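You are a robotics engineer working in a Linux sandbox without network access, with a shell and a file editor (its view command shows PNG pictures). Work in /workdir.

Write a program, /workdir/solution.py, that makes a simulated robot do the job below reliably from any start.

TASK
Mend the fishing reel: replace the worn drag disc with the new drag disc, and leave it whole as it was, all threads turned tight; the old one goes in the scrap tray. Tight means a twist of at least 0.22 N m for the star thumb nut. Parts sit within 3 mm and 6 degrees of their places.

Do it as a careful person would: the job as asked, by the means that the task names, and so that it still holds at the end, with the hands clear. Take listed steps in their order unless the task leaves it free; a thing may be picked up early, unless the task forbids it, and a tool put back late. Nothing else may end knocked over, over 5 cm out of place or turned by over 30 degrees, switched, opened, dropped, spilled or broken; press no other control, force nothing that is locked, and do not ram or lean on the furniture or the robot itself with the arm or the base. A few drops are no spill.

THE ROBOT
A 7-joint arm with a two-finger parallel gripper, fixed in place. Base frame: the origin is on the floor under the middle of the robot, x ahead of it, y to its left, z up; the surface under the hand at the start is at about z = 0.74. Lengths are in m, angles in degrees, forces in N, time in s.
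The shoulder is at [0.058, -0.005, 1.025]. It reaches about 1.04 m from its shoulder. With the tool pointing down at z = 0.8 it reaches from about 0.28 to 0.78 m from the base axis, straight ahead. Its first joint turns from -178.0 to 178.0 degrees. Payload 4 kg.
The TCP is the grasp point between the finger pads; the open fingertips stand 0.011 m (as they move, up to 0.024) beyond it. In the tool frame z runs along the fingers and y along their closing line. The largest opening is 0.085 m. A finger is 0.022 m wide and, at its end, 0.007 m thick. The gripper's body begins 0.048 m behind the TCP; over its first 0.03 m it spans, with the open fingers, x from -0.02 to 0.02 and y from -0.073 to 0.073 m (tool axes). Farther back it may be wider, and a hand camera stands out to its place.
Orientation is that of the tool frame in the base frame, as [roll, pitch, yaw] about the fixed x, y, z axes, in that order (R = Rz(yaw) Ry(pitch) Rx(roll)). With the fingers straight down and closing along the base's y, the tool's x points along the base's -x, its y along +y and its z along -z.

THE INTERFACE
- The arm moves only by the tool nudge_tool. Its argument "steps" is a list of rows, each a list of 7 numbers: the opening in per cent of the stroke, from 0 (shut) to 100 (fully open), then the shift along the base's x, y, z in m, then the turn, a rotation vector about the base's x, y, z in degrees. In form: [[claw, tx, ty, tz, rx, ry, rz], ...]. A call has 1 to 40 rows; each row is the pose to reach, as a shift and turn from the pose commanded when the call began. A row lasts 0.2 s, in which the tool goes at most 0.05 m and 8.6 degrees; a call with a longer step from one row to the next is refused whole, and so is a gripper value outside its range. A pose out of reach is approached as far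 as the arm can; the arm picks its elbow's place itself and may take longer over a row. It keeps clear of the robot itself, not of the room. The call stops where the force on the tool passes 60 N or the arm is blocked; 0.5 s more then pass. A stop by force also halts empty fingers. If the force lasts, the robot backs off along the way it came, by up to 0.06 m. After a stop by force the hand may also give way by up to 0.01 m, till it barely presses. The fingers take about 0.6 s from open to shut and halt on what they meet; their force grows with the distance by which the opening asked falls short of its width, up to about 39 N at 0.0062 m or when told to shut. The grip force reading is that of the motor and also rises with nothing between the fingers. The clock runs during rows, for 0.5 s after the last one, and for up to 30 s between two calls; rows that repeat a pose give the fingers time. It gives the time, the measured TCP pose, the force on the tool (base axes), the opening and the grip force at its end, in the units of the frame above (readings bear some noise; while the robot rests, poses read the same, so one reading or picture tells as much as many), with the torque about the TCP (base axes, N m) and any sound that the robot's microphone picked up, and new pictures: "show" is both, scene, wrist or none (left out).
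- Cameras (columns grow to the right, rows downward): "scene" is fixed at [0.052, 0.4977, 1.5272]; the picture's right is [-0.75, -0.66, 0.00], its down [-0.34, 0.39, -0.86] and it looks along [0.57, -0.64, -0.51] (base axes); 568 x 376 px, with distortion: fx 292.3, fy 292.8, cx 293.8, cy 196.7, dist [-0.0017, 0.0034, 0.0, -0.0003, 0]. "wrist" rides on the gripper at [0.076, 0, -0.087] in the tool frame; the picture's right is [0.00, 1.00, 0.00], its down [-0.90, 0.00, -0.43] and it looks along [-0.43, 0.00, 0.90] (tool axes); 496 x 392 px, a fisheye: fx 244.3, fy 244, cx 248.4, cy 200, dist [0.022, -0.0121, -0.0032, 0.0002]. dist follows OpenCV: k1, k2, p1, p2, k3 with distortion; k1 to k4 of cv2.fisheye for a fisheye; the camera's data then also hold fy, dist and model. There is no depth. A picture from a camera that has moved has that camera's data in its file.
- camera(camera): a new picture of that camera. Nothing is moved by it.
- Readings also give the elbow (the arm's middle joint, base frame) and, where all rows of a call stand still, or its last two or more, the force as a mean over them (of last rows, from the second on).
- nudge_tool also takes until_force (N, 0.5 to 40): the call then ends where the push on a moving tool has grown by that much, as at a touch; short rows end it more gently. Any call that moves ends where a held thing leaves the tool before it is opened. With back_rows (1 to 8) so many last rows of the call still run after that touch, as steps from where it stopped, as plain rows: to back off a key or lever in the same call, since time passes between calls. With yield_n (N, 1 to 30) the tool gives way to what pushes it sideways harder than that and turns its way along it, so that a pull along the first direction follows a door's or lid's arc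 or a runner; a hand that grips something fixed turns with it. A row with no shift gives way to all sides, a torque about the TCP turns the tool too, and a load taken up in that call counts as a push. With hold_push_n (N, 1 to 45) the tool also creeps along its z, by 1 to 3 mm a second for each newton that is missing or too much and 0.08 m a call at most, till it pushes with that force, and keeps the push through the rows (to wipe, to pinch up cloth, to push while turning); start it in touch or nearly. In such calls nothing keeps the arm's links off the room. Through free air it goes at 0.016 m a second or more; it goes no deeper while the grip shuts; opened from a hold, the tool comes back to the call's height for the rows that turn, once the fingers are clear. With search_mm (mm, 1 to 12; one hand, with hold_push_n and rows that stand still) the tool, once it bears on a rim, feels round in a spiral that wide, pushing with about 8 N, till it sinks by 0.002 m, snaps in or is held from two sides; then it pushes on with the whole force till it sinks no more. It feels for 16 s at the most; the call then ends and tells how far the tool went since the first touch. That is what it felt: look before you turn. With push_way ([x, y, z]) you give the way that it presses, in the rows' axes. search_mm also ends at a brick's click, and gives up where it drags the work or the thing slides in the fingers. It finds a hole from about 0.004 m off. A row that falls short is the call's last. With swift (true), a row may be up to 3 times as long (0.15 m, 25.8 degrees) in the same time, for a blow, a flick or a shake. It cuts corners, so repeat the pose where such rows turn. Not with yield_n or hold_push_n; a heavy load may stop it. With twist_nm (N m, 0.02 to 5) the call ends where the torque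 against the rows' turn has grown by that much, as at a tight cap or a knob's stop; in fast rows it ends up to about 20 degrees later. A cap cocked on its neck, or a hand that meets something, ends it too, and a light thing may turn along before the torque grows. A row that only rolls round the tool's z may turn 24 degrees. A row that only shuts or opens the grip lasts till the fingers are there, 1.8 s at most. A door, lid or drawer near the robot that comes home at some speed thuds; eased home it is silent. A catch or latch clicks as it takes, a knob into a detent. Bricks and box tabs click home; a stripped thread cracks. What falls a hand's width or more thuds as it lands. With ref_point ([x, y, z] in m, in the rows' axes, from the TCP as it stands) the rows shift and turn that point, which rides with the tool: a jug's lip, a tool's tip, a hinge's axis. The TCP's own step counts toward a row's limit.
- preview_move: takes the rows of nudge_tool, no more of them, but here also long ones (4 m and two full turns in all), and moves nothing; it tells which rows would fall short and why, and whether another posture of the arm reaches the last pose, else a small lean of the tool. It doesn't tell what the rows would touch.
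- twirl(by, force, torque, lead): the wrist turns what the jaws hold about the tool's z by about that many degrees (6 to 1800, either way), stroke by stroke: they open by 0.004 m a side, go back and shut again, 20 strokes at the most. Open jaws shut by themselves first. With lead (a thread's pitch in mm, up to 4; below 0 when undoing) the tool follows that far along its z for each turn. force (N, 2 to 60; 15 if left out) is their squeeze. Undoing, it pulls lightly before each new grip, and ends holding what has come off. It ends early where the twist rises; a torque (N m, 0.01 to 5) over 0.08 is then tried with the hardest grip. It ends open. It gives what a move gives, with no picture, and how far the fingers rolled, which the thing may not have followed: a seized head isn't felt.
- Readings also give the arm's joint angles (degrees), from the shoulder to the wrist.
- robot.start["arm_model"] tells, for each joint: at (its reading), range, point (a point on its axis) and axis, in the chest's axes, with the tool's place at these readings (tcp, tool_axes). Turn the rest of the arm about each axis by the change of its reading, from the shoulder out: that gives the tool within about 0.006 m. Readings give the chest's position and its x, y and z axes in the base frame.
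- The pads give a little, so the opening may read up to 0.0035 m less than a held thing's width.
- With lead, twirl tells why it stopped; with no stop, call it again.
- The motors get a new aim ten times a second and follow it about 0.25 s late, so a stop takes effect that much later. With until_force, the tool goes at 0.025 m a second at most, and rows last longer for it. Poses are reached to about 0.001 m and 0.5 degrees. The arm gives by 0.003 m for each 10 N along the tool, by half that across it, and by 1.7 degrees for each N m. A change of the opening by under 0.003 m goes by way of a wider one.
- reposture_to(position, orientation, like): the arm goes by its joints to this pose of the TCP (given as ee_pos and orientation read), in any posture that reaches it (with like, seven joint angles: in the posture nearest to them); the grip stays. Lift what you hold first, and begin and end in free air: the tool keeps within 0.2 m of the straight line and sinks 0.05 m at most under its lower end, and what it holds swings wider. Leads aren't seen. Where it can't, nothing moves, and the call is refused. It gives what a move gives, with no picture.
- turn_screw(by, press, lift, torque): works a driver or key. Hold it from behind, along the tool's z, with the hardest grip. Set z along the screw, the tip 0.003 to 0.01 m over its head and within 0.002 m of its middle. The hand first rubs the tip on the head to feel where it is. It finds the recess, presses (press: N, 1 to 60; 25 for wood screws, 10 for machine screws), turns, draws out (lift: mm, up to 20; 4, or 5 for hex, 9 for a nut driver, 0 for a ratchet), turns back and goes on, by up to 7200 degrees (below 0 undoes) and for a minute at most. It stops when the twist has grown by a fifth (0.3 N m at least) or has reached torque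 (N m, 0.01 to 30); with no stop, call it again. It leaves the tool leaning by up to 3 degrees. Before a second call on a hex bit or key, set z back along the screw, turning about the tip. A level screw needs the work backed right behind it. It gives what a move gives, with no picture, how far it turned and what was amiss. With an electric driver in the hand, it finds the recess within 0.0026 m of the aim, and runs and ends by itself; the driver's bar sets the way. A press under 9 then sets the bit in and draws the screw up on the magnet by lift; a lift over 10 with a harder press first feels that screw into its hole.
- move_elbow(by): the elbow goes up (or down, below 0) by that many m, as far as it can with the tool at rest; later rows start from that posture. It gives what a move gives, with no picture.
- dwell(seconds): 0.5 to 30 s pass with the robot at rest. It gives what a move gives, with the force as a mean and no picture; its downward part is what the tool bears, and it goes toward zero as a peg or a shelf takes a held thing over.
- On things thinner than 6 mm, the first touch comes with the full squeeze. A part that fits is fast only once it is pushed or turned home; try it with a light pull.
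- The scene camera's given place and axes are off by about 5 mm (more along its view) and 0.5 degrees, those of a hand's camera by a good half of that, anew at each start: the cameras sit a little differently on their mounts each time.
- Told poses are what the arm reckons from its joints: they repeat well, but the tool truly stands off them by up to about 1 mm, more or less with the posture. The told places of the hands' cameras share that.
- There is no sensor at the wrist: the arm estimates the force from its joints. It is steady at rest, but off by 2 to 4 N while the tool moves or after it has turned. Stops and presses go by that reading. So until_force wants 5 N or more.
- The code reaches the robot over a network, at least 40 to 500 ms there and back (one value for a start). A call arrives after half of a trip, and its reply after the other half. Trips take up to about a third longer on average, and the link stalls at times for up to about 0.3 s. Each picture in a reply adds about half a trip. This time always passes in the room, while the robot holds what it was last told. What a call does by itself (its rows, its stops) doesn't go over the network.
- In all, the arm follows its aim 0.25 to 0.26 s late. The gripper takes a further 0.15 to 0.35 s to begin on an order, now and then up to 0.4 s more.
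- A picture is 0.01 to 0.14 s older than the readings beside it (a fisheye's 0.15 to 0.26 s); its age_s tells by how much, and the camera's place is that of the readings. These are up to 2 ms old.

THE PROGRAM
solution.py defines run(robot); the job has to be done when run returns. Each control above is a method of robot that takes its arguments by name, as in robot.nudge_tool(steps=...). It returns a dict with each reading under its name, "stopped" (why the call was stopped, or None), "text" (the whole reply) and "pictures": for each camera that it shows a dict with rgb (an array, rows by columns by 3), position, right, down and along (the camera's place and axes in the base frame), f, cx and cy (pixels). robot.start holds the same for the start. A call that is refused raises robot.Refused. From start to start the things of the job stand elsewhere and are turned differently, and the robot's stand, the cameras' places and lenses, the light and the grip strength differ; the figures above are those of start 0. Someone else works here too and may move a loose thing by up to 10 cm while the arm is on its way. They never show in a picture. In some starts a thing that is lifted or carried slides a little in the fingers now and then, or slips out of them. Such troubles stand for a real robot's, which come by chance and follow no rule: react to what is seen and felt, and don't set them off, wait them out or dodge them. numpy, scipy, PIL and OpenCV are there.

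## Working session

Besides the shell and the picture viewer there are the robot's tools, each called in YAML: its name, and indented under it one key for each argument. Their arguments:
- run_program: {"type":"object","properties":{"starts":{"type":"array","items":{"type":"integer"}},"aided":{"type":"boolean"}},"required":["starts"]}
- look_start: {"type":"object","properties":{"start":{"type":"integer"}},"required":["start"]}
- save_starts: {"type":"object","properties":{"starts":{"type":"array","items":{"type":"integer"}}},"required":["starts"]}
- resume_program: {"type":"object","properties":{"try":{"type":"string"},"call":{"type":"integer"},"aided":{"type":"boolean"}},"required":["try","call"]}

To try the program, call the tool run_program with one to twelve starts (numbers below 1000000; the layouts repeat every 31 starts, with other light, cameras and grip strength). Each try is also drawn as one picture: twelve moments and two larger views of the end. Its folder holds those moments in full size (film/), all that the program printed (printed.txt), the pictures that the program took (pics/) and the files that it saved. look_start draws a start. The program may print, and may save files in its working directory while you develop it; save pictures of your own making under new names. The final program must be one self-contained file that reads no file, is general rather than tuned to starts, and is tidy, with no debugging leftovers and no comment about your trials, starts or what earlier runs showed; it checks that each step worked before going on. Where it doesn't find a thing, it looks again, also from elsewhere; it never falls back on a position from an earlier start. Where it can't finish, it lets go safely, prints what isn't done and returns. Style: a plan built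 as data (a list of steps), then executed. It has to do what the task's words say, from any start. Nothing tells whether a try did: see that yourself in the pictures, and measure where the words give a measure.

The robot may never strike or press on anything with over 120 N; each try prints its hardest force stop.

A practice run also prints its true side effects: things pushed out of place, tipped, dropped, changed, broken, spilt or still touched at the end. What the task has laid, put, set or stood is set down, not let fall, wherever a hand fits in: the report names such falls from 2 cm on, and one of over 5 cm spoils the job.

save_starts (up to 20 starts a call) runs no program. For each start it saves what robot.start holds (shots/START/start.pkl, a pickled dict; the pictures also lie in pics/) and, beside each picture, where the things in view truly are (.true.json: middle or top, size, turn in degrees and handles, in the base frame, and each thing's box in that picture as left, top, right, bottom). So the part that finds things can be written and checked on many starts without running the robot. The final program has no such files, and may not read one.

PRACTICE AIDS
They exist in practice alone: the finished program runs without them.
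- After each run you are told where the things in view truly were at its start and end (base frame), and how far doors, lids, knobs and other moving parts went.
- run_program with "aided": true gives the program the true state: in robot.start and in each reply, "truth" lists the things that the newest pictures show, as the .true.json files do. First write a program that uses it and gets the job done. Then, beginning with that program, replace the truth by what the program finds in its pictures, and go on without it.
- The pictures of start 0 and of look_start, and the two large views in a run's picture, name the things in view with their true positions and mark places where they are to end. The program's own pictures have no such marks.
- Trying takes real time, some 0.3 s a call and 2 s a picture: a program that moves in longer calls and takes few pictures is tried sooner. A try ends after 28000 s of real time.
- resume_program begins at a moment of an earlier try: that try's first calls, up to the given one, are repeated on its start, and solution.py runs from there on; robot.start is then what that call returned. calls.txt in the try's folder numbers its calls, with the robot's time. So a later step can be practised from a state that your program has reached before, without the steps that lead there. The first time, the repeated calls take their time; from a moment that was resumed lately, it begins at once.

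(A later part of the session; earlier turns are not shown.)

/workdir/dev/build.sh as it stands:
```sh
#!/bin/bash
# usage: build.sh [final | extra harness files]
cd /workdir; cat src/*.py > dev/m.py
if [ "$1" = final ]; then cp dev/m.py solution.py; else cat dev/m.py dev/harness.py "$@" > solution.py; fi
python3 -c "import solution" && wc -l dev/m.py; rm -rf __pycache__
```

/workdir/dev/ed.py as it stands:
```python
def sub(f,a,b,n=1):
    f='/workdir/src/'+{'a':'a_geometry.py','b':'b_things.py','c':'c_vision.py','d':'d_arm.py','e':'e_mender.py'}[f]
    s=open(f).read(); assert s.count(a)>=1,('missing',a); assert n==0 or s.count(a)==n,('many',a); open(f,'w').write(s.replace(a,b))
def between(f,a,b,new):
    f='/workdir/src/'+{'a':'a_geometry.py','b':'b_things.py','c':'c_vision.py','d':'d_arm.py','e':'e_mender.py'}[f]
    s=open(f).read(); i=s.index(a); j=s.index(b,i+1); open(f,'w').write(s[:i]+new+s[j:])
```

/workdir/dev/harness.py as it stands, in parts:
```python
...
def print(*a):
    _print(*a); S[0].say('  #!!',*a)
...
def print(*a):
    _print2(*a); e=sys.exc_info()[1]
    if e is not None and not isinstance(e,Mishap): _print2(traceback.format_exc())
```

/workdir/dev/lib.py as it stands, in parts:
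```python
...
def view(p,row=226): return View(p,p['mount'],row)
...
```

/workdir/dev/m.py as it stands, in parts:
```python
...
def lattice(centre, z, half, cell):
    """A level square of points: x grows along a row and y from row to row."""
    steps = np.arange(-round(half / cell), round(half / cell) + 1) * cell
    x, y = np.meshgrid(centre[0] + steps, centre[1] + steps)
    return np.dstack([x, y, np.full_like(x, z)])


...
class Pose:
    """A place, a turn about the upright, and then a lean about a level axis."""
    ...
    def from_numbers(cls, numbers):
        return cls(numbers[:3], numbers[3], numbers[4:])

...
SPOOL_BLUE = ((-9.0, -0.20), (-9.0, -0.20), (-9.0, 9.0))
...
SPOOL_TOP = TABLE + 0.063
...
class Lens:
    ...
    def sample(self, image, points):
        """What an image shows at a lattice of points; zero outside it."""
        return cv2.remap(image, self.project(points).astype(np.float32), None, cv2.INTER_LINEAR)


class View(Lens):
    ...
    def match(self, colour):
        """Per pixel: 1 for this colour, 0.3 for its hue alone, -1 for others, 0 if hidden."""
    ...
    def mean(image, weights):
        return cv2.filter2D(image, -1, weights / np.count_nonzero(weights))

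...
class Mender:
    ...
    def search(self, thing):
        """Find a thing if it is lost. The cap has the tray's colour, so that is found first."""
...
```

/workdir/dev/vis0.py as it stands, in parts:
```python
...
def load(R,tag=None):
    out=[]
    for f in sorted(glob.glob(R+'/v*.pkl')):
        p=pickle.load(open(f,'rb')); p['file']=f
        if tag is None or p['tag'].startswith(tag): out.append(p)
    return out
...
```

run_program:
  starts: [112,113,114,115,116,117,118,119,120,121,122,236]
  aided: true

```text
start 112: the program ran to its end; ended at 831 s after 405 calls; force stops 0; side effects: none; picture: runs/039_start112/film.png
truly, at the start (base frame, m): reel spool middle [0.558, 0.375, 0.799], turned -45.0 degrees; new drag disc middle [0.456, 0.52, 0.744], turned -16.0 degrees; pressure plate middle [0.558, 0.375, 0.826], turned -45.0 degrees; star thumb nut middle [0.558, 0.375, 0.839], turned -45.0 degrees; spindle cap middle [0.558, 0.375, 0.856], turned -45.0 degrees; worn drag disc middle [0.558, 0.375, 0.815], turned -45.0 degrees; reel scrap top [0.667, 0.164, 0.744], turned -55.0 degrees; scrap tray middle [0.667, 0.164, 0.751], turned -55.0 degrees
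truly, at the end (base frame, m): reel spool middle [0.558, 0.375, 0.799], turned -45.0 degrees; new drag disc middle [0.559, 0.375, 0.815], turned -17.0 degrees; pressure plate middle [0.559, 0.375, 0.826], turned -45.0 degrees; star thumb nut middle [0.558, 0.375, 0.839], turned 12.0 degrees; spindle cap middle [0.558, 0.375, 0.856], turned -45.0 degrees; worn drag disc middle [0.668, 0.165, 0.748], turned -45.0 degrees; reel scrap top [0.667, 0.164, 0.744], turned -55.0 degrees; scrap tray middle [0.667, 0.164, 0.751], turned -55.0 degrees
TWIST [0.5, 0.6, 0.46] 0.5 0.65 0.0437 0.833 True
The reel is mended, and the worn disc lies in the scrap tray.
cpu 24 calls 405 clock 831.4

start 113: the program ran to its end; ended at 984 s after 413 calls; force stops 0; side effects: none; picture: runs/039_start113/film.png
truly, at the start (base frame, m): reel spool middle [0.558, 0.375, 0.799], turned -45.0 degrees; new drag disc middle [0.454, 0.457, 0.744], turned -173.0 degrees; pressure plate middle [0.558, 0.375, 0.826], turned -45.0 degrees; star thumb nut middle [0.558, 0.375, 0.839], turned -45.0 degrees; spindle cap middle [0.558, 0.375, 0.856], turned -45.0 degrees; worn drag disc middle [0.558, 0.375, 0.815], turned -45.0 degrees; reel scrap top [0.428, 0.308, 0.744], turned -151.0 degrees; scrap tray middle [0.428, 0.308, 0.751], turned -151.0 degrees
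truly, at the end (base frame, m): reel spool middle [0.559, 0.375, 0.799], turned -45.0 degrees; new drag disc middle [0.559, 0.374, 0.815], turned -140.0 degrees; pressure plate middle [0.558, 0.375, 0.826], turned -45.0 degrees; star thumb nut middle [0.558, 0.375, 0.839], turned -115.0 degrees; spindle cap middle [0.558, 0.375, 0.856], turned -45.0 degrees; worn drag disc middle [0.43, 0.309, 0.748], turned 1.0 degrees; reel scrap top [0.428, 0.308, 0.744], turned -151.0 degrees; scrap tray middle [0.428, 0.308, 0.751], turned -151.0 degrees
TWIST [0.6, 0.49, 0.6] 0.32 0.41 0.0431 0.833 False
TWIST [0.54, 0.64, 0.63] 0.58 0.76 0.0437 0.833 True
The reel is mended, and the worn disc lies in the scrap tray.
cpu 24 calls 413 clock 984.2

start 114: the program ran to its end; ended at 794 s after 400 calls; force stops 0; side effects: none; picture: runs/039_start114/film.png
truly, at the start (base frame, m): reel spool middle [0.594, 0.34, 0.799], turned -45.0 degrees; new drag disc middle [0.417, 0.29, 0.744], turned -8.0 degrees; pressure plate middle [0.594, 0.34, 0.826], turned -45.0 degrees; star thumb nut middle [0.594, 0.34, 0.839], turned -45.0 degrees; spindle cap middle [0.594, 0.34, 0.856], turned -45.0 degrees; worn drag disc middle [0.594, 0.34, 0.815], turned -45.0 degrees; reel scrap top [0.563, 0.178, 0.744], turned -70.0 degrees; scrap tray middle [0.563, 0.178, 0.751], turned -70.0 degrees
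truly, at the end (base frame, m): reel spool middle [0.594, 0.339, 0.799], turned -45.0 degrees; new drag disc middle [0.594, 0.339, 0.815], turned -8.0 degrees; pressure plate middle [0.594, 0.34, 0.826], turned -39.0 degrees; star thumb nut middle [0.594, 0.34, 0.839], turned -116.0 degrees; spindle cap middle [0.594, 0.34, 0.856], turned -45.0 degrees; worn drag disc middle [0.566, 0.18, 0.748], turned -27.0 degrees; reel scrap top [0.563, 0.178, 0.744], turned -70.0 degrees; scrap tray middle [0.563, 0.178, 0.751], turned -70.0 degrees
Trouble in the step 'measure the reel': too few of the spool's dots were seen
TWIST [0.45, 0.59, 0.74] 0.64 0.76 0.0432 0.833 True
The reel is mended, and the worn disc lies in the scrap tray.
cpu 21 calls 400 clock 793.5

start 115: the program ran to its end; ended at 816 s after 400 calls; force stops 0; side effects: none; picture: runs/039_start115/film.png
truly, at the start (base frame, m): reel spool middle [0.558, 0.375, 0.799], turned -45.0 degrees; new drag disc middle [0.395, 0.36, 0.744], turned 178.0 degrees; pressure plate middle [0.558, 0.375, 0.826], turned -45.0 degrees; star thumb nut middle [0.558, 0.375, 0.839], turned -45.0 degrees; spindle cap middle [0.558, 0.375, 0.856], turned -45.0 degrees; worn drag disc middle [0.558, 0.375, 0.815], turned -45.0 degrees; reel scrap top [0.535, 0.217, 0.744], turned -46.0 degrees; scrap tray middle [0.535, 0.217, 0.751], turned -46.0 degrees; coil pin middle [0.219, 0.651, 0.768], turned -45.0 degrees
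truly, at the end (base frame, m): reel spool middle [0.558, 0.375, 0.799], turned -45.0 degrees; new drag disc middle [0.559, 0.374, 0.815], turned 179.0 degrees; pressure plate middle [0.559, 0.375, 0.826], turned -45.0 degrees; star thumb nut middle [0.558, 0.375, 0.839], turned 66.0 degrees; spindle cap middle [0.558, 0.375, 0.856], turned -45.0 degrees; worn drag disc middle [0.536, 0.217, 0.748], turned -46.0 degrees; reel scrap top [0.535, 0.217, 0.744], turned -46.0 degrees; scrap tray middle [0.535, 0.217, 0.751], turned -46.0 degrees
TWIST [0.58, 0.75, 0.82] 0.77 0.65 0.0435 0.833 True
The reel is mended, and the worn disc lies in the scrap tray.
cpu 20 calls 400 clock 816.3

start 116: the program ran to its end; ended at 885 s after 429 calls; force stops 0; side effects: none; picture: runs/039_start116/film.png
truly, at the start (base frame, m): reel spool middle [0.18, 0.61, 0.799], turned 0.0 degrees; new drag disc middle [0.056, 0.642, 0.744], turned -172.0 degrees; pressure plate middle [0.18, 0.61, 0.826], turned 0.0 degrees; star thumb nut middle [0.18, 0.61, 0.839], turned 0.0 degrees; spindle cap middle [0.18, 0.61, 0.856], turned 0.0 degrees; worn drag disc middle [0.18, 0.61, 0.815], turned 0.0 degrees; reel scrap top [0.421, 0.557, 0.744], turned 40.0 degrees
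truly, at the end (base frame, m): reel spool middle [0.18, 0.61, 0.799], turned 0.0 degrees; new drag disc middle [0.18, 0.611, 0.815], turned 172.0 degrees; pressure plate middle [0.181, 0.61, 0.826], turned -1.0 degrees; star thumb nut middle [0.18, 0.61, 0.839], turned -126.0 degrees; spindle cap middle [0.18, 0.61, 0.856], turned 1.0 degrees; worn drag disc middle [0.42, 0.558, 0.748], turned 15.0 degrees; reel scrap top [0.421, 0.557, 0.744], turned 40.0 degrees; scrap tray middle [0.421, 0.557, 0.751], turned 40.0 degrees
Trouble in the step 'put the star thumb nut back and turn it tight': the fingers missed the star thumb nut
TWIST [0.64, 0.53, 0.51] 0.59 0.65 0.0436 0.833 True
The reel is mended, and the worn disc lies in the scrap tray.
cpu 29 calls 429 clock 884.6

start 117: the program ran to its end; ended at 818 s after 378 calls; force stops 0; side effects: none; picture: runs/039_start117/film.png
truly, at the start (base frame, m): reel spool middle [0.56, -0.03, 0.799], turned -90.0 degrees; new drag disc middle [0.476, 0.091, 0.744], turned -103.0 degrees; pressure plate middle [0.56, -0.03, 0.826], turned -90.0 degrees; star thumb nut middle [0.56, -0.03, 0.839], turned -90.0 degrees; spindle cap middle [0.56, -0.03, 0.856], turned -90.0 degrees; worn drag disc middle [0.56, -0.03, 0.815], turned -90.0 degrees; reel scrap top [0.585, -0.261, 0.744], turned -111.0 degrees; scrap tray middle [0.585, -0.261, 0.751], turned -111.0 degrees
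truly, at the end (base frame, m): reel spool middle [0.56, -0.03, 0.799], turned -90.0 degrees; new drag disc middle [0.561, -0.03, 0.815], turned -109.0 degrees; pressure plate middle [0.561, -0.03, 0.826], turned -90.0 degrees; star thumb nut middle [0.56, -0.03, 0.839], turned -159.0 degrees; spindle cap middle [0.56, -0.03, 0.856], turned -120.0 degrees; worn drag disc middle [0.587, -0.261, 0.748], turned -90.0 degrees; reel scrap top [0.585, -0.261, 0.744], turned -111.0 degrees; scrap tray middle [0.585, -0.261, 0.751], turned -111.0 degrees
TWIST [0.61, 0.6, 0.86] 0.68 0.76 0.0437 0.833 True
The reel is mended, and the worn disc lies in the scrap tray.
cpu 19 calls 378 clock 818.3

start 118: the program ran to its end; ended at 993 s after 454 calls; force stops 0; side effects: none; picture: runs/039_start118/film.png
truly, at the start (base frame, m): reel spool middle [0.558, 0.446, 0.799], turned -45.0 degrees; new drag disc middle [0.404, 0.356, 0.744], turned 75.0 degrees; pressure plate middle [0.558, 0.446, 0.826], turned -45.0 degrees; star thumb nut middle [0.558, 0.446, 0.839], turned -45.0 degrees; spindle cap middle [0.558, 0.446, 0.856], turned -45.0 degrees; worn drag disc middle [0.558, 0.446, 0.815], turned -45.0 degrees; reel scrap top [0.592, 0.252, 0.744], turned -72.0 degrees; coil pin middle [0.219, 0.721, 0.768], turned -45.0 degrees
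truly, at the end (base frame, m): reel spool middle [0.558, 0.446, 0.799], turned -45.0 degrees; new drag disc middle [0.558, 0.445, 0.815], turned 80.0 degrees; pressure plate middle [0.558, 0.446, 0.826], turned -45.0 degrees; star thumb nut middle [0.558, 0.446, 0.839], turned -107.0 degrees; spindle cap middle [0.558, 0.446, 0.856], turned 122.0 degrees; worn drag disc middle [0.593, 0.254, 0.748], turned -45.0 degrees; reel scrap top [0.592, 0.252, 0.744], turned -72.0 degrees; scrap tray middle [0.592, 0.252, 0.751], turned -72.0 degrees
TWIST [0.47, 0.5, 0.65] 0.49 0.47 0.0436 0.833 True
Trouble in the step 'put the spindle cap back and press it home': the spindle cap slipped out of the fingers
The reel is mended, and the worn disc lies in the scrap tray.
cpu 29 calls 454 clock 992.5

start 119: the program ran to its end; ended at 931 s after 420 calls; force stops 0; side effects: none; picture: runs/039_start119/film.png
truly, at the start (base frame, m): reel spool middle [0.488, 0.446, 0.799], turned -45.0 degrees; new drag disc middle [0.356, 0.492, 0.744], turned 45.0 degrees; pressure plate middle [0.488, 0.446, 0.826], turned -45.0 degrees; star thumb nut middle [0.488, 0.446, 0.839], turned -45.0 degrees; spindle cap middle [0.488, 0.446, 0.856], turned -45.0 degrees; worn drag disc middle [0.488, 0.446, 0.815], turned -45.0 degrees; reel scrap top [0.599, 0.291, 0.744], turned -38.0 degrees; scrap tray middle [0.599, 0.291, 0.751], turned -38.0 degrees
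truly, at the end (base frame, m): reel spool middle [0.488, 0.446, 0.799], turned -45.0 degrees; new drag disc middle [0.488, 0.445, 0.815], turned 44.0 degrees; pressure plate middle [0.488, 0.446, 0.826], turned -45.0 degrees; star thumb nut middle [0.488, 0.446, 0.839], turned -54.0 degrees; spindle cap middle [0.488, 0.446, 0.856], turned -45.0 degrees; worn drag disc middle [0.601, 0.293, 0.748], turned -22.0 degrees; reel scrap top [0.599, 0.291, 0.744], turned -38.0 degrees; scrap tray middle [0.599, 0.291, 0.751], turned -38.0 degrees
Trouble in the step 'put the star thumb nut back and turn it tight': the fingers missed the star thumb nut
TWIST [0.68, 0.55, 0.79] 0.58 0.65 0.0437 0.833 True
The reel is mended, and the worn disc lies in the scrap tray.
cpu 26 calls 420 clock 930.9

start 120: the program ran to its end; ended at 886 s after 384 calls; force stops 0; side effects: none; picture: runs/039_start120/film.png
truly, at the start (base frame, m): reel spool middle [0.558, 0.446, 0.799], turned -45.0 degrees; new drag disc middle [0.466, 0.417, 0.744], turned -121.0 degrees; pressure plate middle [0.558, 0.446, 0.826], turned -45.0 degrees; star thumb nut middle [0.558, 0.446, 0.839], turned -45.0 degrees; spindle cap middle [0.558, 0.446, 0.856], turned -45.0 degrees; worn drag disc middle [0.558, 0.446, 0.815], turned -45.0 degrees; reel scrap top [0.518, 0.277, 0.744], turned -70.0 degrees
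truly, at the end (base frame, m): reel spool middle [0.558, 0.446, 0.799], turned -45.0 degrees; new drag disc middle [0.559, 0.446, 0.815], turned -121.0 degrees; pressure plate middle [0.559, 0.446, 0.826], turned -45.0 degrees; star thumb nut middle [0.558, 0.446, 0.839], turned 15.0 degrees; spindle cap middle [0.558, 0.446, 0.856], turned -46.0 degrees; worn drag disc middle [0.519, 0.279, 0.748], turned -45.0 degrees; reel scrap top [0.518, 0.277, 0.744], turned -70.0 degrees; scrap tray middle [0.518, 0.277, 0.751], turned -70.0 degrees
TWIST [0.39, 0.43, 0.51] 0.32 0.65 0.0432 0.833 True
The reel is mended, and the worn disc lies in the scrap tray.
cpu 20 calls 384 clock 885.4

start 121: the program ran to its end; ended at 832 s after 378 calls; force stops 0; side effects: none; picture: runs/039_start121/film.png
truly, at the start (base frame, m): reel spool middle [0.558, 0.375, 0.799], turned -45.0 degrees; new drag disc middle [0.383, 0.38, 0.744], turned 148.0 degrees; pressure plate middle [0.558, 0.375, 0.826], turned -45.0 degrees; star thumb nut middle [0.558, 0.375, 0.839], turned -45.0 degrees; spindle cap middle [0.558, 0.375, 0.856], turned -45.0 degrees; worn drag disc middle [0.558, 0.375, 0.815], turned -45.0 degrees; reel scrap top [0.679, 0.201, 0.744], turned -23.0 degrees
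truly, at the end (base frame, m): reel spool middle [0.559, 0.375, 0.799], turned -44.0 degrees; new drag disc middle [0.558, 0.375, 0.815], turned 151.0 degrees; pressure plate middle [0.559, 0.376, 0.826], turned -51.0 degrees; star thumb nut middle [0.558, 0.375, 0.839], turned -113.0 degrees; spindle cap middle [0.558, 0.375, 0.856], turned -45.0 degrees; worn drag disc middle [0.68, 0.202, 0.748], turned -45.0 degrees; reel scrap top [0.679, 0.201, 0.744], turned -23.0 degrees; scrap tray middle [0.679, 0.201, 0.751], turned -23.0 degrees
TWIST [0.61, 0.5, 0.75] 0.54 0.76 0.0437 0.833 True
The reel is mended, and the worn disc lies in the scrap tray.
cpu 20 calls 378 clock 831.6

start 122: the program ran to its end; ended at 939 s after 417 calls; force stops 0; side effects: none; picture: runs/039_start122/film.png
truly, at the start (base frame, m): reel spool middle [0.629, 0.304, 0.799], turned -45.0 degrees; new drag disc middle [0.504, 0.413, 0.744], turned 176.0 degrees; pressure plate middle [0.629, 0.304, 0.826], turned -45.0 degrees; star thumb nut middle [0.629, 0.304, 0.839], turned -45.0 degrees; spindle cap middle [0.629, 0.304, 0.856], turned -45.0 degrees; worn drag disc middle [0.629, 0.304, 0.815], turned -45.0 degrees; reel scrap top [0.756, 0.122, 0.744], turned -48.0 degrees
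truly, at the end (base frame, m): reel spool middle [0.629, 0.305, 0.799], turned -45.0 degrees; new drag disc middle [0.63, 0.305, 0.815], turned 176.0 degrees; pressure plate middle [0.629, 0.305, 0.826], turned -45.0 degrees; star thumb nut middle [0.629, 0.304, 0.839], turned -173.0 degrees; spindle cap middle [0.629, 0.304, 0.856], turned -45.0 degrees; worn drag disc middle [0.757, 0.124, 0.748], turned -30.0 degrees; reel scrap top [0.756, 0.122, 0.744], turned -48.0 degrees; scrap tray middle [0.756, 0.122, 0.751], turned -48.0 degrees
Trouble in the step 'unscrew the star thumb nut and set it aside': the star thumb nut slipped out of the fingers
TWIST [0.71, 0.61, 0.84] 0.55 0.71 0.0436 0.833 True
The reel is mended, and the worn disc lies in the scrap tray.
cpu 28 calls 417 clock 938.7

start 236: the program ran to its end; ended at 874 s after 416 calls; force stops 0; side effects: none; picture: runs/039_start236/film.png
truly, at the start (base frame, m): reel spool middle [0.559, 0.375, 0.799], turned -45.0 degrees; new drag disc middle [0.456, 0.52, 0.744], turned -16.0 degrees; pressure plate middle [0.559, 0.375, 0.826], turned -45.0 degrees; star thumb nut middle [0.559, 0.375, 0.839], turned -45.0 degrees; spindle cap middle [0.559, 0.375, 0.856], turned -45.0 degrees; worn drag disc middle [0.559, 0.375, 0.815], turned -45.0 degrees; reel scrap top [0.667, 0.164, 0.744], turned -55.0 degrees
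truly, at the end (base frame, m): reel spool middle [0.559, 0.375, 0.799], turned -45.0 degrees; new drag disc middle [0.559, 0.374, 0.815], turned -16.0 degrees; pressure plate middle [0.559, 0.375, 0.826], turned -45.0 degrees; star thumb nut middle [0.559, 0.375, 0.839], turned -113.0 degrees; spindle cap middle [0.559, 0.375, 0.856], turned -45.0 degrees; worn drag disc middle [0.669, 0.165, 0.748], turned -45.0 degrees; reel scrap top [0.667, 0.164, 0.744], turned -55.0 degrees; scrap tray middle [0.667, 0.164, 0.751], turned -55.0 degrees
TWIST [0.44, 0.44, 0.36] 0.16 0.0 0.0437 0.8372 False
TWIST [0.4, 0.55, 0.58] 0.37 0.35 0.0432 0.833 False
TWIST [0.56, 0.67, 0.57] 0.67 0.65 0.0437 0.833 True
The reel is mended, and the worn disc lies in the scrap tray.
cpu 24 calls 416 clock 874.3
```

```bash
cd /workdir && grep -n "dots\|  # rough\|measured\|#!!" runs/039_start114/log.txt | head -70 | cut -c1-160 | paste - - - ; sed -n 68,256p src/c_vision.py
```

```text
4:  # rough [594. 340. 740.] 45.0 [0. 0.] mount [0. 0. 0. 0. 0. 0. 0.]	23:     dots 2 [0.99 0.44]	24:     dots 2 [0.35 0.95]
25:     dots 3 [ 0.75 -0.21]	26:     dots 4 [-0.6 -0.7]	27:     dots 4 [-0.71 -1.72]
28:     dots 6 [-0.29 -0.79]	29:     dots 3 [ 1.   -1.62]	30:     dots 2 [ 1.85 -1.42]
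31:     dots 3 [ 0.92 -1.26]	32:  #!! Trouble in the step 'measure the reel': too few of the spool's dots were seen	52:     dots 2 [1.04 0.41]
53:     dots 3 [0.27 1.  ]	54:     dots 3 [ 0.92 -0.14]	55:     dots 6 [-0.57 -0.85]
56:     dots 4 [-0.6  -1.84]	57:     dots 5 [-0.42 -0.87]	58:     dots 3 [ 1.09 -1.58]
59:     dots 3 [ 1.51 -1.24]	60:     dots 3 [ 0.86 -1.13]	61:  # measured [594.6  339.34 740.  ] 44.8 [ 0.6  -0.66] mount [-0.35 -0.78  2.73 -0.28 -0.14 -0.37 -0.01]
335:     dots 6 [ 0.11 -0.6 ]	367:     dots 6 [0.05 0.33]	398:     dots 6 [0.17 0.07]
506:  #!! TWIST [0.45, 0.59, 0.74] 0.64 0.76 0.0432 0.833 True	533:     dots 2 [-0.11  0.09]	561:  #!! The reel is mended, and the worn disc lies in the scrap tray.
562:  #!! cpu 21 calls 400 clock 793.5		
def reel_hints(view):
    """Places where a picture shows the spool's blue together with the board's brown."""
    cell = 0.005
    points = lattice((0.3, 0.0), TABLE + 0.05, 0.9, cell)

    def share(colour, blur):
        seen = (view.sample(view.match(colour), points) > 0.35).astype(np.float32)
        return cv2.GaussianBlur(seen, (0, 0), blur / cell)

    in_reach = abs(apart(points, 0.0) - 0.58) < 0.3
    score = share(SPOOL_BLUE, 0.03) * np.minimum(share(BROWN, 0.05), 0.05) * in_reach
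    return [points[cell] for cell in peaks(score, 20, 0.002)[:2]]


def recognise_reel(view, near):
    """The reel's rough pose from the colours of its knobs, spool and board, or None."""
    cell, half = 0.002, 0.24
    layers = []
    for colour, marks in REEL_MARKS:
        seen = view.sample(view.match(colour), lattice(near, TABLE + marks[0, 2], half, cell))
        layers.append((cv2.GaussianBlur(np.maximum(seen, 0), (0, 0), 0.003 / cell), marks))
    points = lattice(near, TABLE, half, cell).reshape(-1, 3)
    best, reel = 0.25, None
    for yaw in np.arange(0.0, 360.0, 3.0):
        score = 1.0
        for layer, marks in layers:
            offsets = np.round(Pose((0, 0, 0), yaw).spread(marks) / cell).astype(int)
            score *= np.mean([np.roll(layer, (-y, -x), (0, 1)) for x, y, _ in offsets], axis=0)
        if score.max() > best:
            best, reel = score.max(), Pose(points[score.argmax()], yaw)
    return reel


def find_dots(view, reel, within):
    """The spool's dots that are seen whole: their places, and those in the reel's frame."""
    cell = 0.0005
    points = lattice(reel.place, SPOOL_TOP, 0.06, cell)
    red, _, blue = cv2.split(view.sample(view.rgb, points))
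    shade = np.sqrt(np.maximum(blue - red, 0) + 10)
    on_spool = (view.sample(view.match(SPOOL_BLUE), points) > 0).astype(np.float32)
    radii = apart(lattice((0, 0), 0, 0.007, cell), 0.0)
    window, rim = radii < 0.007, abs(radii - 0.0065) < 0.0005
    dot = np.clip((radii - DOT_RADIUS) / 0.0015, -0.5, 0.5)
    dot = window * (dot - dot[window].mean()) / dot[window].std()

    def mean(image, weights):
        return cv2.filter2D(image, -1, weights / np.count_nonzero(weights))

    def summit(before, at, after):
        return cell * (before - after) / (2 * min(before - 2 * at + after, -1e-6))

    variance = mean(shade ** 2, window) - mean(shade, window) ** 2
    likeness = mean(shade, dot) / np.sqrt(np.maximum(variance, 0.1))
    whole = mean(on_spool, rim) > 0.9
    dots = np.array([
        points[i, j] + [summit(*likeness[i, j - 1:j + 2]), summit(*likeness[i - 1:i + 2, j]), 0]
        for i, j in peaks(np.pad(likeness[1:-1, 1:-1], 1), 7, 0.72) if whole[i, j]
    ]).reshape(-1, 3)
    gaps = apart(dots[:, None], reel.spread(DOTS))
    near = gaps.min(axis=1) < within
    return dots[near], DOTS[gaps.argmin(axis=1)[near]]


def calibrate(views, reel):
    """The camera's mount and the reel's pose that explain the dots in all views."""
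    sights = []
    for view in views:
        dots, own = find_dots(view, reel, 0.013)
        sights.append((view.picture, view.project(dots), own))
    if sum(len(own) >= 3 for _, _, own in sights) < len(views) - 2:
        raise Mishap("too few of the spool's dots were seen")
    doubt = np.array([0.003] * 3 + [0.3] * 3 + [0.002] + [0.01] * 2 + [5.0])

    def unpack(values):
        return values[:7], Pose(reel.place + [*values[7:9], 0], reel.yaw + values[9])

    def errors(values):
        mount, pose = unpack(values)
        pixels = [Lens(picture, mount).project(pose.spread(own)) - seen
                  for picture, seen, own in sights]
        return np.r_[np.vstack(pixels).ravel() / 0.25, values / doubt]

    best = least_squares(errors, np.zeros(10), x_scale=doubt, loss="soft_l1")
    if np.median(abs(best.fun)) > 3:
        raise Mishap("the views of the reel disagree")
    return unpack(best.x)


def ring_brightness(views, pose, middles, radius):
    """The log of the red that views show all round circles, which are given in a pose's frame."""
    points = pose.spread(middles[:, None] + drum(radius, 0.0, 0.0))
    return np.mean([view.sample(np.log(view.rgb[..., 0] + 8), points) for view in views], axis=0)


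def bore_darkness(view, cap):
    """By how much the middle of the cap's foot is darker than every side of its rim."""
    middles = lattice((0, 0), -CAP.height / 2, 0.0015, 0.0005).reshape(-1, 3)
    inner, outer = (ring_brightness([view], cap, middles, radius) for radius in (0.001, 0.005))
    return (np.percentile(outer, 25, axis=1) - inner.mean(axis=1)).max()


def cap_in_tray(views, tray):
    """In the red tray the red cap shows by the shade all round it. Returns a pose, or None."""
    middles = block(np.arange(-0.049, 0.050, 0.001), np.arange(-0.036, 0.037, 0.001), (0.005,))
    inner, outer = (ring_brightness(views, tray, middles, radius) for radius in (0.005, 0.0095))
    shade = np.percentile(inner - outer, 15, axis=1)
    pose = CAP.resting(Pose(tray.spread(middles[shade.argmax()])), TRAY_FLOOR)
    return pose if shade.max() > 0.14 else None


def hub_step(views, nut):
    """How far the top of the nut's hub stands over that of its arms."""
    def height(inner, outer):
        def agreement(z):
            points = lattice(nut.place, z, outer, 0.0005)
            ring = (apart(points, nut.place) >= inner) & (apart(points, nut.place) < outer)
            return np.corrcoef([view.sample(view.rgb, points)[ring] @ [1, 0, -1]
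                                for view in views]).sum()
        return max(nut.place[2] + np.arange(-0.004, 0.012, 0.0002), key=agreement)

    return height(0.0, 0.008) - height(0.012, 0.027)


class Outline:
    """Fits the outline of a thing to the evidence for its colour in some views."""
    SIZE = 160
    STRIDES = np.diag([0.003, 0.003, 0.004, 12.0, 16.0, 16.0])
    SLIDE, RISE, TUMBLE = (0, 1), (0, 1, 2), (0, 1, 2, 4, 5)

    def __init__(self, thing, sights, near):
        self.thing = thing
        self.views = [view for view, _ in sights]
        self.splits = np.cumsum([len(solid) for solid in thing.solids])[:-1]
        self.patches = []
        per_metre = self.SIZE / (2 * thing.radius + 0.045)
        self.fringe = round_kernel(0.006 * per_metre)
        for view, evidence in sights:
            zoom = per_metre * np.linalg.norm(near - view.eye) / view.focal[0]
            shift = self.SIZE / 2 - zoom * view.project(near)
            patch = cv2.warpAffine(evidence, np.c_[zoom * np.eye(2), shift], (self.SIZE,) * 2)
            patch = cv2.GaussianBlur(patch, (0, 0), 0.0012 * per_metre)
            self.patches.append((view, zoom, shift, patch))

    def shapes(self, pose):
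        corners = pose.spread(self.thing.corners)
        for view, zoom, shift, patch in self.patches:
            shape = np.zeros(patch.shape, np.float32)
            for pixels in np.split(view.project(corners) * zoom + shift, self.splits):
                fill_hull(shape, pixels, 1)
            yield shape, patch

    def score(self, pose):
        return sum((shape * patch).sum() for shape, patch in self.shapes(pose))

    def overlap(self, pose):
        """From 0 to 1: how well the outline and the patch of colour agree."""
        both = either = sure = 0
        for shape, patch in self.shapes(pose):
            both += shape[patch > 0].sum()
            sure += shape[patch > 0.4].sum()
            either += (shape * np.clip(-3 * patch, 0.4, 1))[patch <= 0].sum()
            either += (cv2.dilate(shape, self.fringe) - shape)[patch > 0.4].sum()
        return min(both, 2 * sure) / max(both + either, 1)

    def contrast(self, pose):
        """Up to 2: by how much the evidence inside the outline passes that just outside it."""
        return np.mean([cv2.mean(patch, np.uint8(shape))[0]
                        - cv2.mean(patch, np.uint8(cv2.dilate(shape, self.fringe) - shape))[0]
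                        for shape, patch in self.shapes(pose)])

    def fit(self, pose, freedom):
        """Climb from a pose to the best one, changing only some of its numbers."""
        strides = self.STRIDES[[*freedom] if self.thing.is_round else [*freedom, 3]]
        best = self.score(pose)
        for scale in (1, 1 / 2, 1 / 4, 1 / 8, 1 / 24):
            improved = True
            while improved:
                improved = False
                for stride in np.vstack([strides, -strides]):
                    trial = Pose.from_numbers(pose.numbers + scale * stride)
                    score = self.score(trial)
                    if score > best:
                        pose, best, improved = trial, score, True
        return pose

    def best(self, poses, freedom):
        return max((self.fit(pose, freedom) for pose in poses), key=self.score)
```

```bash
cd /workdir && cat > dev/t43.py <<'E'
import glob,re
for f in sorted(glob.glob('runs/02[3-9]*/log.txt')+glob.glob('runs/03*/log.txt')):
    d=[re.search(r'dots (\d)',l).group(1) if 'dots ' in l and l.startswith('     dots') else '|' for l in open(f) if l.startswith('     dots') or '# measured' in l]
    if d: print(f[5:-8],''.join(d),end=';  ')
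E
python3 dev/t43.py; cat > dev/t44.py <<'E'
from lib import *
fs=sorted(glob.glob(sys.argv[1]+'/v*.pkl')); ims=[]
for f in fs:
    p=pickle.load(open(f,'rb'))
    if p['tag']=='measure_reel' and len(ims)<18:
        v=view(p); reel=Pose.from_numbers(p['reel']); pts=lattice(reel.place,SPOOL_TOP,0.06,0.0006)
        ims.append(np.vstack([v.sample(v.rgb,pts).astype(np.uint8),np.dstack([(v.sample(v.match(SPOOL_BLUE),pts)*127+127).astype(np.uint8)]*3)]))
cv2.imwrite('pics/a.png',np.hstack(ims[:9])[...,::-1])
E
python3 dev/t44.py runs/039_start114
```

```text
023_start2 343646333|666;  023_start27 443646444|6664;  023_start3 333446223|6663;  023_start30 333646333|66664;  023_start5 443646443|;  023_start6 343546343|66;  024_start10 343645343|;  024_start12 343646333|;  024_start14 333646333|;  024_start31 333646333|;  024_start33 343636343|;  024_start36 233546333|;  024_start8 343546333|;  024_start9 343646343|;  025_start10 343646333|;  025_start14 333646333|;  025_start37 433646443|;  025_start8 343646333|;  027_start1 343646343|6663;  027_start16 333626343|6664;  027_start18 343646333|6664;  027_start2 333646333|6663;  027_start5 443646443|6664;  027_start6 343546333|6663;  030_start100 443646444|6665;  030_start101 343646343|6662;  030_start102 343646343|6664;  030_start103 343636343|6664;  030_start104 343626343|;  030_start105 343646343|6664;  030_start106 343646333|6663;  030_start107 343626343|6664;  030_start108 443646343|6664;  030_start109 443646343|6664;  030_start110 433646443|6664;  030_start111 333646343|6663;  033_start104 343636343|6662;  033_start107 343626343|6664;  033_start201 333646333|6662;  033_start206 343646333|6662;  033_start215 343646433|6664;  033_start220 443636333|6664;  033_start221 343646443|666663;  033_start227 343446333|6663;  033_start230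 333646333|6663;  033_start234 443626443|6663;  033_start235 343646343|6664;  034_start209 333646333|;  034_start218 343546343|;  034_start37 433646443|;  038_start202 343646343|6664;  038_start217 343646343|6664;  038_start221 343646333|6663;  038_start228 343546333|6662;  039_start112 333646333|6663;  039_start113 333646343|6663;  039_start114 223446323233645333|6662;  039_start115 343646333|6663;  039_start116 333646333|6664;  039_start117 333646333|6662;  039_start118 443646443|6664;  039_start119 343646343|6664;  039_start120 443646433|6664;  039_start121 343646333|6662;  039_start122 333646333|6662;  039_start236 333646333|6662;  
```

View /workdir/pics/a.png

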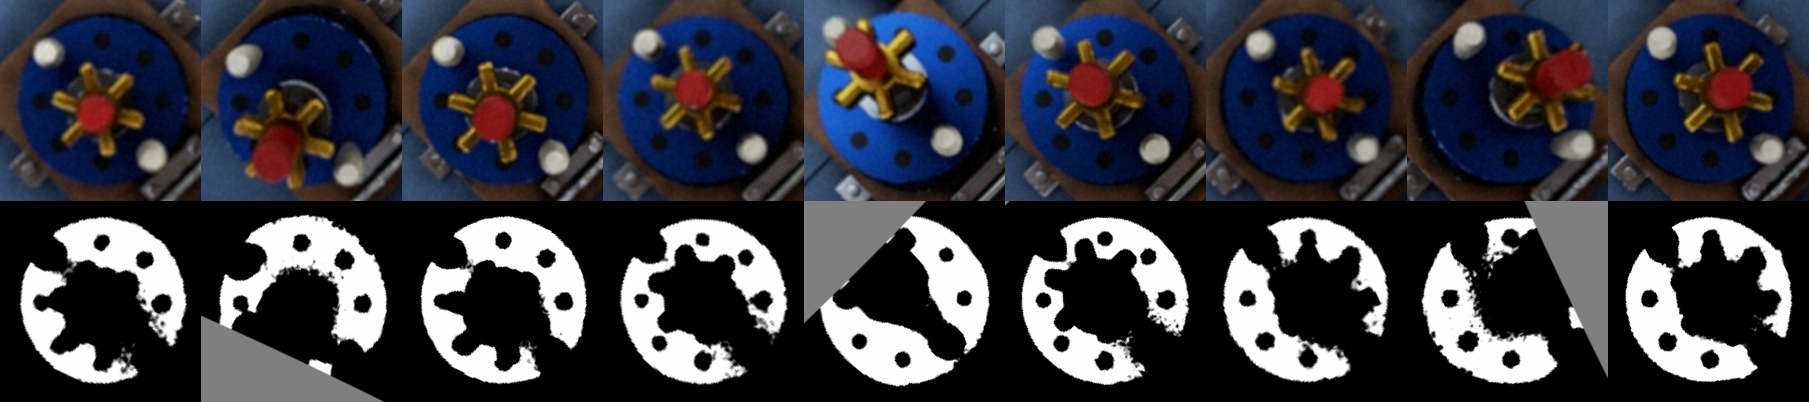

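```bash
cd /workdir && cat > dev/t45.py <<'E'
from lib import *
import m as MM, inspect
src=inspect.getsource(MM.find_dots)
def variant(thr):
    ns=dict(vars(MM)); exec(src.replace("points) > 0).astype",f"points) > {thr}).astype"),ns); return ns['find_dots']
csrc=inspect.getsource(MM.calibrate).replace("len(own) >= 3","len(own) >= 1")
res={}
for d in sorted(glob.glob('runs/03[039]*')):
    ps=[p for p in (pickle.load(open(f,'rb')) for f in sorted(glob.glob(d+'/v*.pkl'))[:14]) if p['tag']=='measure_reel'][:9]
    if len(ps)<9: continue
    out=[]
    for dark in (0,1):
        vs=[]
        for p in ps:
            q=dict(p)
            if dark: q['rgb']=np.clip(cv2.GaussianBlur(p['rgb']*0.75,(0,0),0.7)+np.random.randn(*p['rgb'].shape)*1.5,0,255).astype(np.uint8)
            vs.append(view(q))
        for thr in (0,-0.9):
            ns=dict(vars(MM)); ns['find_dots']=variant(thr); exec(csrc,ns); reel=Pose.from_numbers(ps[0]['reel'])
            n=[len(ns['find_dots'](v,reel,0.013)[0]) for v in vs]
            try: mount,r=ns['calibrate'](vs,reel); e=(r.place-ps[-1]['known']['reel spool']['centre'])[:2]*1000
            except Exception as ex: e=np.array([9,9.]); mount=np.zeros(7)
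            out.append(f"{''.join(map(str,n))} {e[0]:+.1f} {e[1]:+.1f} z{mount[2]*1000:+.1f}"); res.setdefault((dark,thr),[]).append([sum(n),np.hypot(*e)])
    print(d[5:],' | '.join(out))
for k,v in res.items(): print(k,np.mean(v,0),np.min(v,0),np.max(v,0))
E
python3 dev/t45.py
```

```text
030_start100 443646444 +1.3 +0.6 z-5.8 | 543646444 +1.3 +0.6 z-5.8 | 443646444 +1.3 +0.6 z-5.9 | 443646444 +1.3 +0.6 z-5.9
030_start101 343646343 +0.7 -0.3 z+1.1 | 343646343 +0.7 -0.3 z+1.1 | 343646343 +0.7 -0.3 z+1.1 | 343646343 +0.7 -0.3 z+1.1
030_start102 343646343 +0.0 +0.0 z-2.8 | 343646343 +0.0 +0.0 z-2.8 | 343646343 +0.0 +0.0 z-2.9 | 343646343 +0.0 +0.0 z-2.9
030_start103 343636343 +1.1 +0.7 z-2.7 | 343636343 +1.1 +0.7 z-2.7 | 343636343 +1.1 +0.7 z-2.8 | 343636343 +1.1 +0.7 z-2.8
030_start104 343626343 -0.5 -0.2 z-1.8 | 343646343 -0.5 -0.2 z-1.7 | 343626343 -0.5 -0.2 z-1.8 | 343646343 -0.5 -0.2 z-1.8
030_start105 343646343 +0.2 -1.0 z-6.0 | 343646343 +0.2 -1.0 z-6.0 | 343646343 +0.2 -1.0 z-6.1 | 343646343 +0.2 -1.0 z-6.1
030_start106 343646333 -0.7 -0.6 z+3.1 | 343646333 -0.7 -0.6 z+3.1 | 333646333 -0.7 -0.6 z+3.1 | 343646333 -0.7 -0.6 z+3.1
030_start107 343626343 -0.3 -0.9 z+0.7 | 343646443 -0.3 -0.9 z+0.7 | 343626343 -0.3 -0.9 z+0.7 | 343636443 -0.3 -0.9 z+0.7
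030_start108 443646343 +0.4 +0.5 z-5.1 | 443646343 +0.4 +0.5 z-5.1 | 343646343 +0.4 +0.5 z-5.1 | 443646343 +0.4 +0.5 z-5.1
030_start109 443646343 -0.0 +1.7 z-1.5 | 443646343 -0.0 +1.7 z-1.5 | 343646343 +0.0 +1.7 z-1.5 | 443646343 +0.0 +1.7 z-1.5
030_start110 433646443 -0.4 +0.5 z+1.6 | 433646443 -0.4 +0.5 z+1.6 | 433646433 -0.4 +0.5 z+1.5 | 433646443 -0.4 +0.5 z+1.5
030_start111 333646343 +0.6 +0.1 z-8.0 | 433646343 +0.6 +0.1 z-7.9 | 333546333 +0.6 +0.1 z-8.0 | 333646343 +0.6 +0.1 z-8.0
033_start104 343636343 -0.5 -0.1 z-1.6 | 343646343 -0.5 -0.1 z-1.6 | 343636343 -0.5 -0.1 z-1.7 | 343646343 -0.5 -0.1 z-1.7
033_start107 343626343 -0.4 -0.9 z+1.0 | 443646443 -0.4 -0.9 z+1.0 | 343626343 -0.3 -0.9 z+0.9 | 443636343 -0.4 -0.8 z+1.0
033_start201 333646333 +1.2 +0.3 z-0.7 | 343646333 +1.2 +0.3 z-0.8 | 333646333 +1.2 +0.3 z-0.7 | 333646333 +1.2 +0.3 z-0.7
033_start206 343646333 -0.0 -1.1 z+0.0 | 343646343 -0.0 -1.1 z-0.0 | 333445333 -0.0 -1.1 z-0.1 | 343646333 -0.0 -1.1 z+0.0
033_start215 343646433 +0.1 +0.9 z-4.7 | 443646443 +0.1 +0.9 z-4.7 | 333646433 +0.1 +0.9 z-4.7 | 343646443 +0.1 +0.9 z-4.7
033_start220 443636333 -0.2 -0.1 z-2.9 | 443646343 -0.2 -0.1 z-2.9 | 443626333 -0.2 -0.1 z-2.9 | 443646343 -0.2 -0.1 z-3.0
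033_start221 343646443 +0.1 -1.0 z-6.8 | 343646443 +0.1 -1.0 z-6.8 | 343646333 +0.2 -1.0 z-6.9 | 343646443 +0.2 -1.0 z-6.9
033_start227 343446333 +0.2 -0.6 z-2.9 | 343546333 +0.2 -0.6 z-3.0 | 343446233 +0.2 -0.6 z-3.0 | 343446333 +0.2 -0.6 z-3.0
033_start230 333646333 -0.2 +0.8 z+6.1 | 333646333 -0.2 +0.8 z+6.1 | 213445222 -0.2 +0.8 z+6.1 | 333646333 -0.2 +0.8 z+6.0
033_start234 443626443 +0.6 +0.5 z+3.2 | 443646443 +0.5 +0.5 z+3.3 | 443626443 +0.6 +0.5 z+3.1 | 443646443 +0.5 +0.5 z+3.2
033_start235 343646343 -0.6 -0.2 z-6.5 | 343646343 -0.6 -0.2 z-6.5 | 343646343 -0.5 -0.2 z-6.6 | 343646343 -0.5 -0.2 z-6.6
039_start112 333646333 +0.3 -0.3 z+2.0 | 343646333 +0.3 -0.3 z+1.9 | 333646333 +0.3 -0.3 z+2.0 | 343646333 +0.3 -0.3 z+1.9
039_start113 333646343 +1.2 +0.1 z+1.3 | 333646343 +1.2 +0.1 z+1.3 | 333636333 +1.2 +0.1 z+1.3 | 333646343 +1.2 +0.1 z+1.3
039_start114 223446323 +0.6 -0.7 z+2.8 | 343646333 +0.6 -0.6 z+2.7 | 223444213 +0.6 -0.7 z+2.6 | 233546323 +0.6 -0.6 z+2.7
039_start115 343646333 +1.7 -1.0 z-4.5 | 343646343 +1.7 -1.0 z-4.6 | 343646333 +1.7 -1.0 z-4.6 | 343646333 +1.7 -1.0 z-4.6
039_start116 333646333 +0.3 +0.5 z-4.8 | 333646343 +0.3 +0.5 z-4.8 | 333646333 +0.3 +0.5 z-4.9 | 333646333 +0.3 +0.5 z-4.9
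039_start117 333646333 +0.1 -0.8 z+0.2 | 333646333 +0.1 -0.8 z+0.2 | 333546333 +0.1 -0.8 z+0.2 | 333646333 +0.1 -0.8 z+0.2
039_start118 443646443 -0.0 -0.1 z-4.7 | 443646443 -0.0 -0.1 z-4.7 | 443646443 -0.0 -0.1 z-4.7 | 443646443 -0.0 -0.1 z-4.7
039_start119 343646343 +0.2 -0.1 z-3.5 | 343646443 +0.2 -0.1 z-3.5 | 243645233 +0.2 -0.1 z-3.6 | 343646443 +0.2 -0.1 z-3.6
039_start120 443646433 +0.3 +0.0 z-6.2 | 443646433 +0.3 +0.0 z-6.2 | 433646433 +0.3 +0.0 z-6.1 | 443646433 +0.3 +0.0 z-6.2
039_start121 343646333 +0.8 +0.6 z-2.1 | 343646343 +0.7 +0.6 z-2.1 | 233446333 +0.7 +0.6 z-2.1 | 343646333 +0.8 +0.6 z-2.1
039_start122 333646333 +0.0 +0.3 z+0.1 | 343646333 +0.0 +0.3 z+0.1 | 333646333 +0.0 +0.3 z+0.1 | 333646333 +0.0 +0.3 z+0.1
039_start236 333646333 -0.3 -0.4 z-0.8 | 333646343 -0.3 -0.4 z-0.8 | 333636333 -0.2 -0.4 z-0.9 | 333646333 -0.2 -0.4 z-0.8
(0, 0) [35.17  0.79] [29.    0.06] [39.    1.98]
(0, -0.9) [36.14  0.79] [34.    0.06] [40.    1.97]
(1, 0) [34.    0.79] [25.    0.06] [39.    1.98]
(1, -0.9) [35.63  0.79] [31.    0.06] [39.    1.98]
```

```bash
cd /workdir && cat > dev/p11.py <<'E'
from ed import *
sub('c','view.match(SPOOL_BLUE), points) > 0).astype','view.match(SPOOL_BLUE), points) > -0.9).astype')
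sub('c','if sum(len(own) >= 3 for _, _, own in sights) < len(views) - 2:','if sum(len(own) for _, _, own in sights) < 2 * len(views):')
E
python3 dev/p11.py; cat dev/x_drop.py; dev/build.sh dev/x_drop.py
```

```text
_pu=Mender.pick_up; DONE=set(); RNG=[]
def pick_up(m,part):
    _pu(m,part)
    if not RNG: RNG.append(np.random.default_rng(int(abs(m.robot.start['ee_pos'][0]*1e4+m.mount[0]*1e7))+SEED))
    f=sys._getframe(1); names=[]
    while f: names.append(f.f_code.co_name); f=f.f_back
    key=(part.name,'put_on' in names)
    if key in DONE or RNG[0].random()>PDROP: DONE.add(key); return
    DONE.add(key); r=RNG[0].uniform(0.008,0.085); a=RNG[0].uniform(-80,80)
    m.travel(m.over_spindle(CARRY).shifted(r*along(m.reel.yaw+180+a)))
    print('DROP',part.name,round(r*1000),round(a))
    m.arm.move(m.arm.aim,gap=part.width+.012); m.move(m.arm.aim,gap=0.0,rest=3)
Mender.pick_up=pick_up
SEED=0; PDROP=0.6
1531 dev/m.py
```

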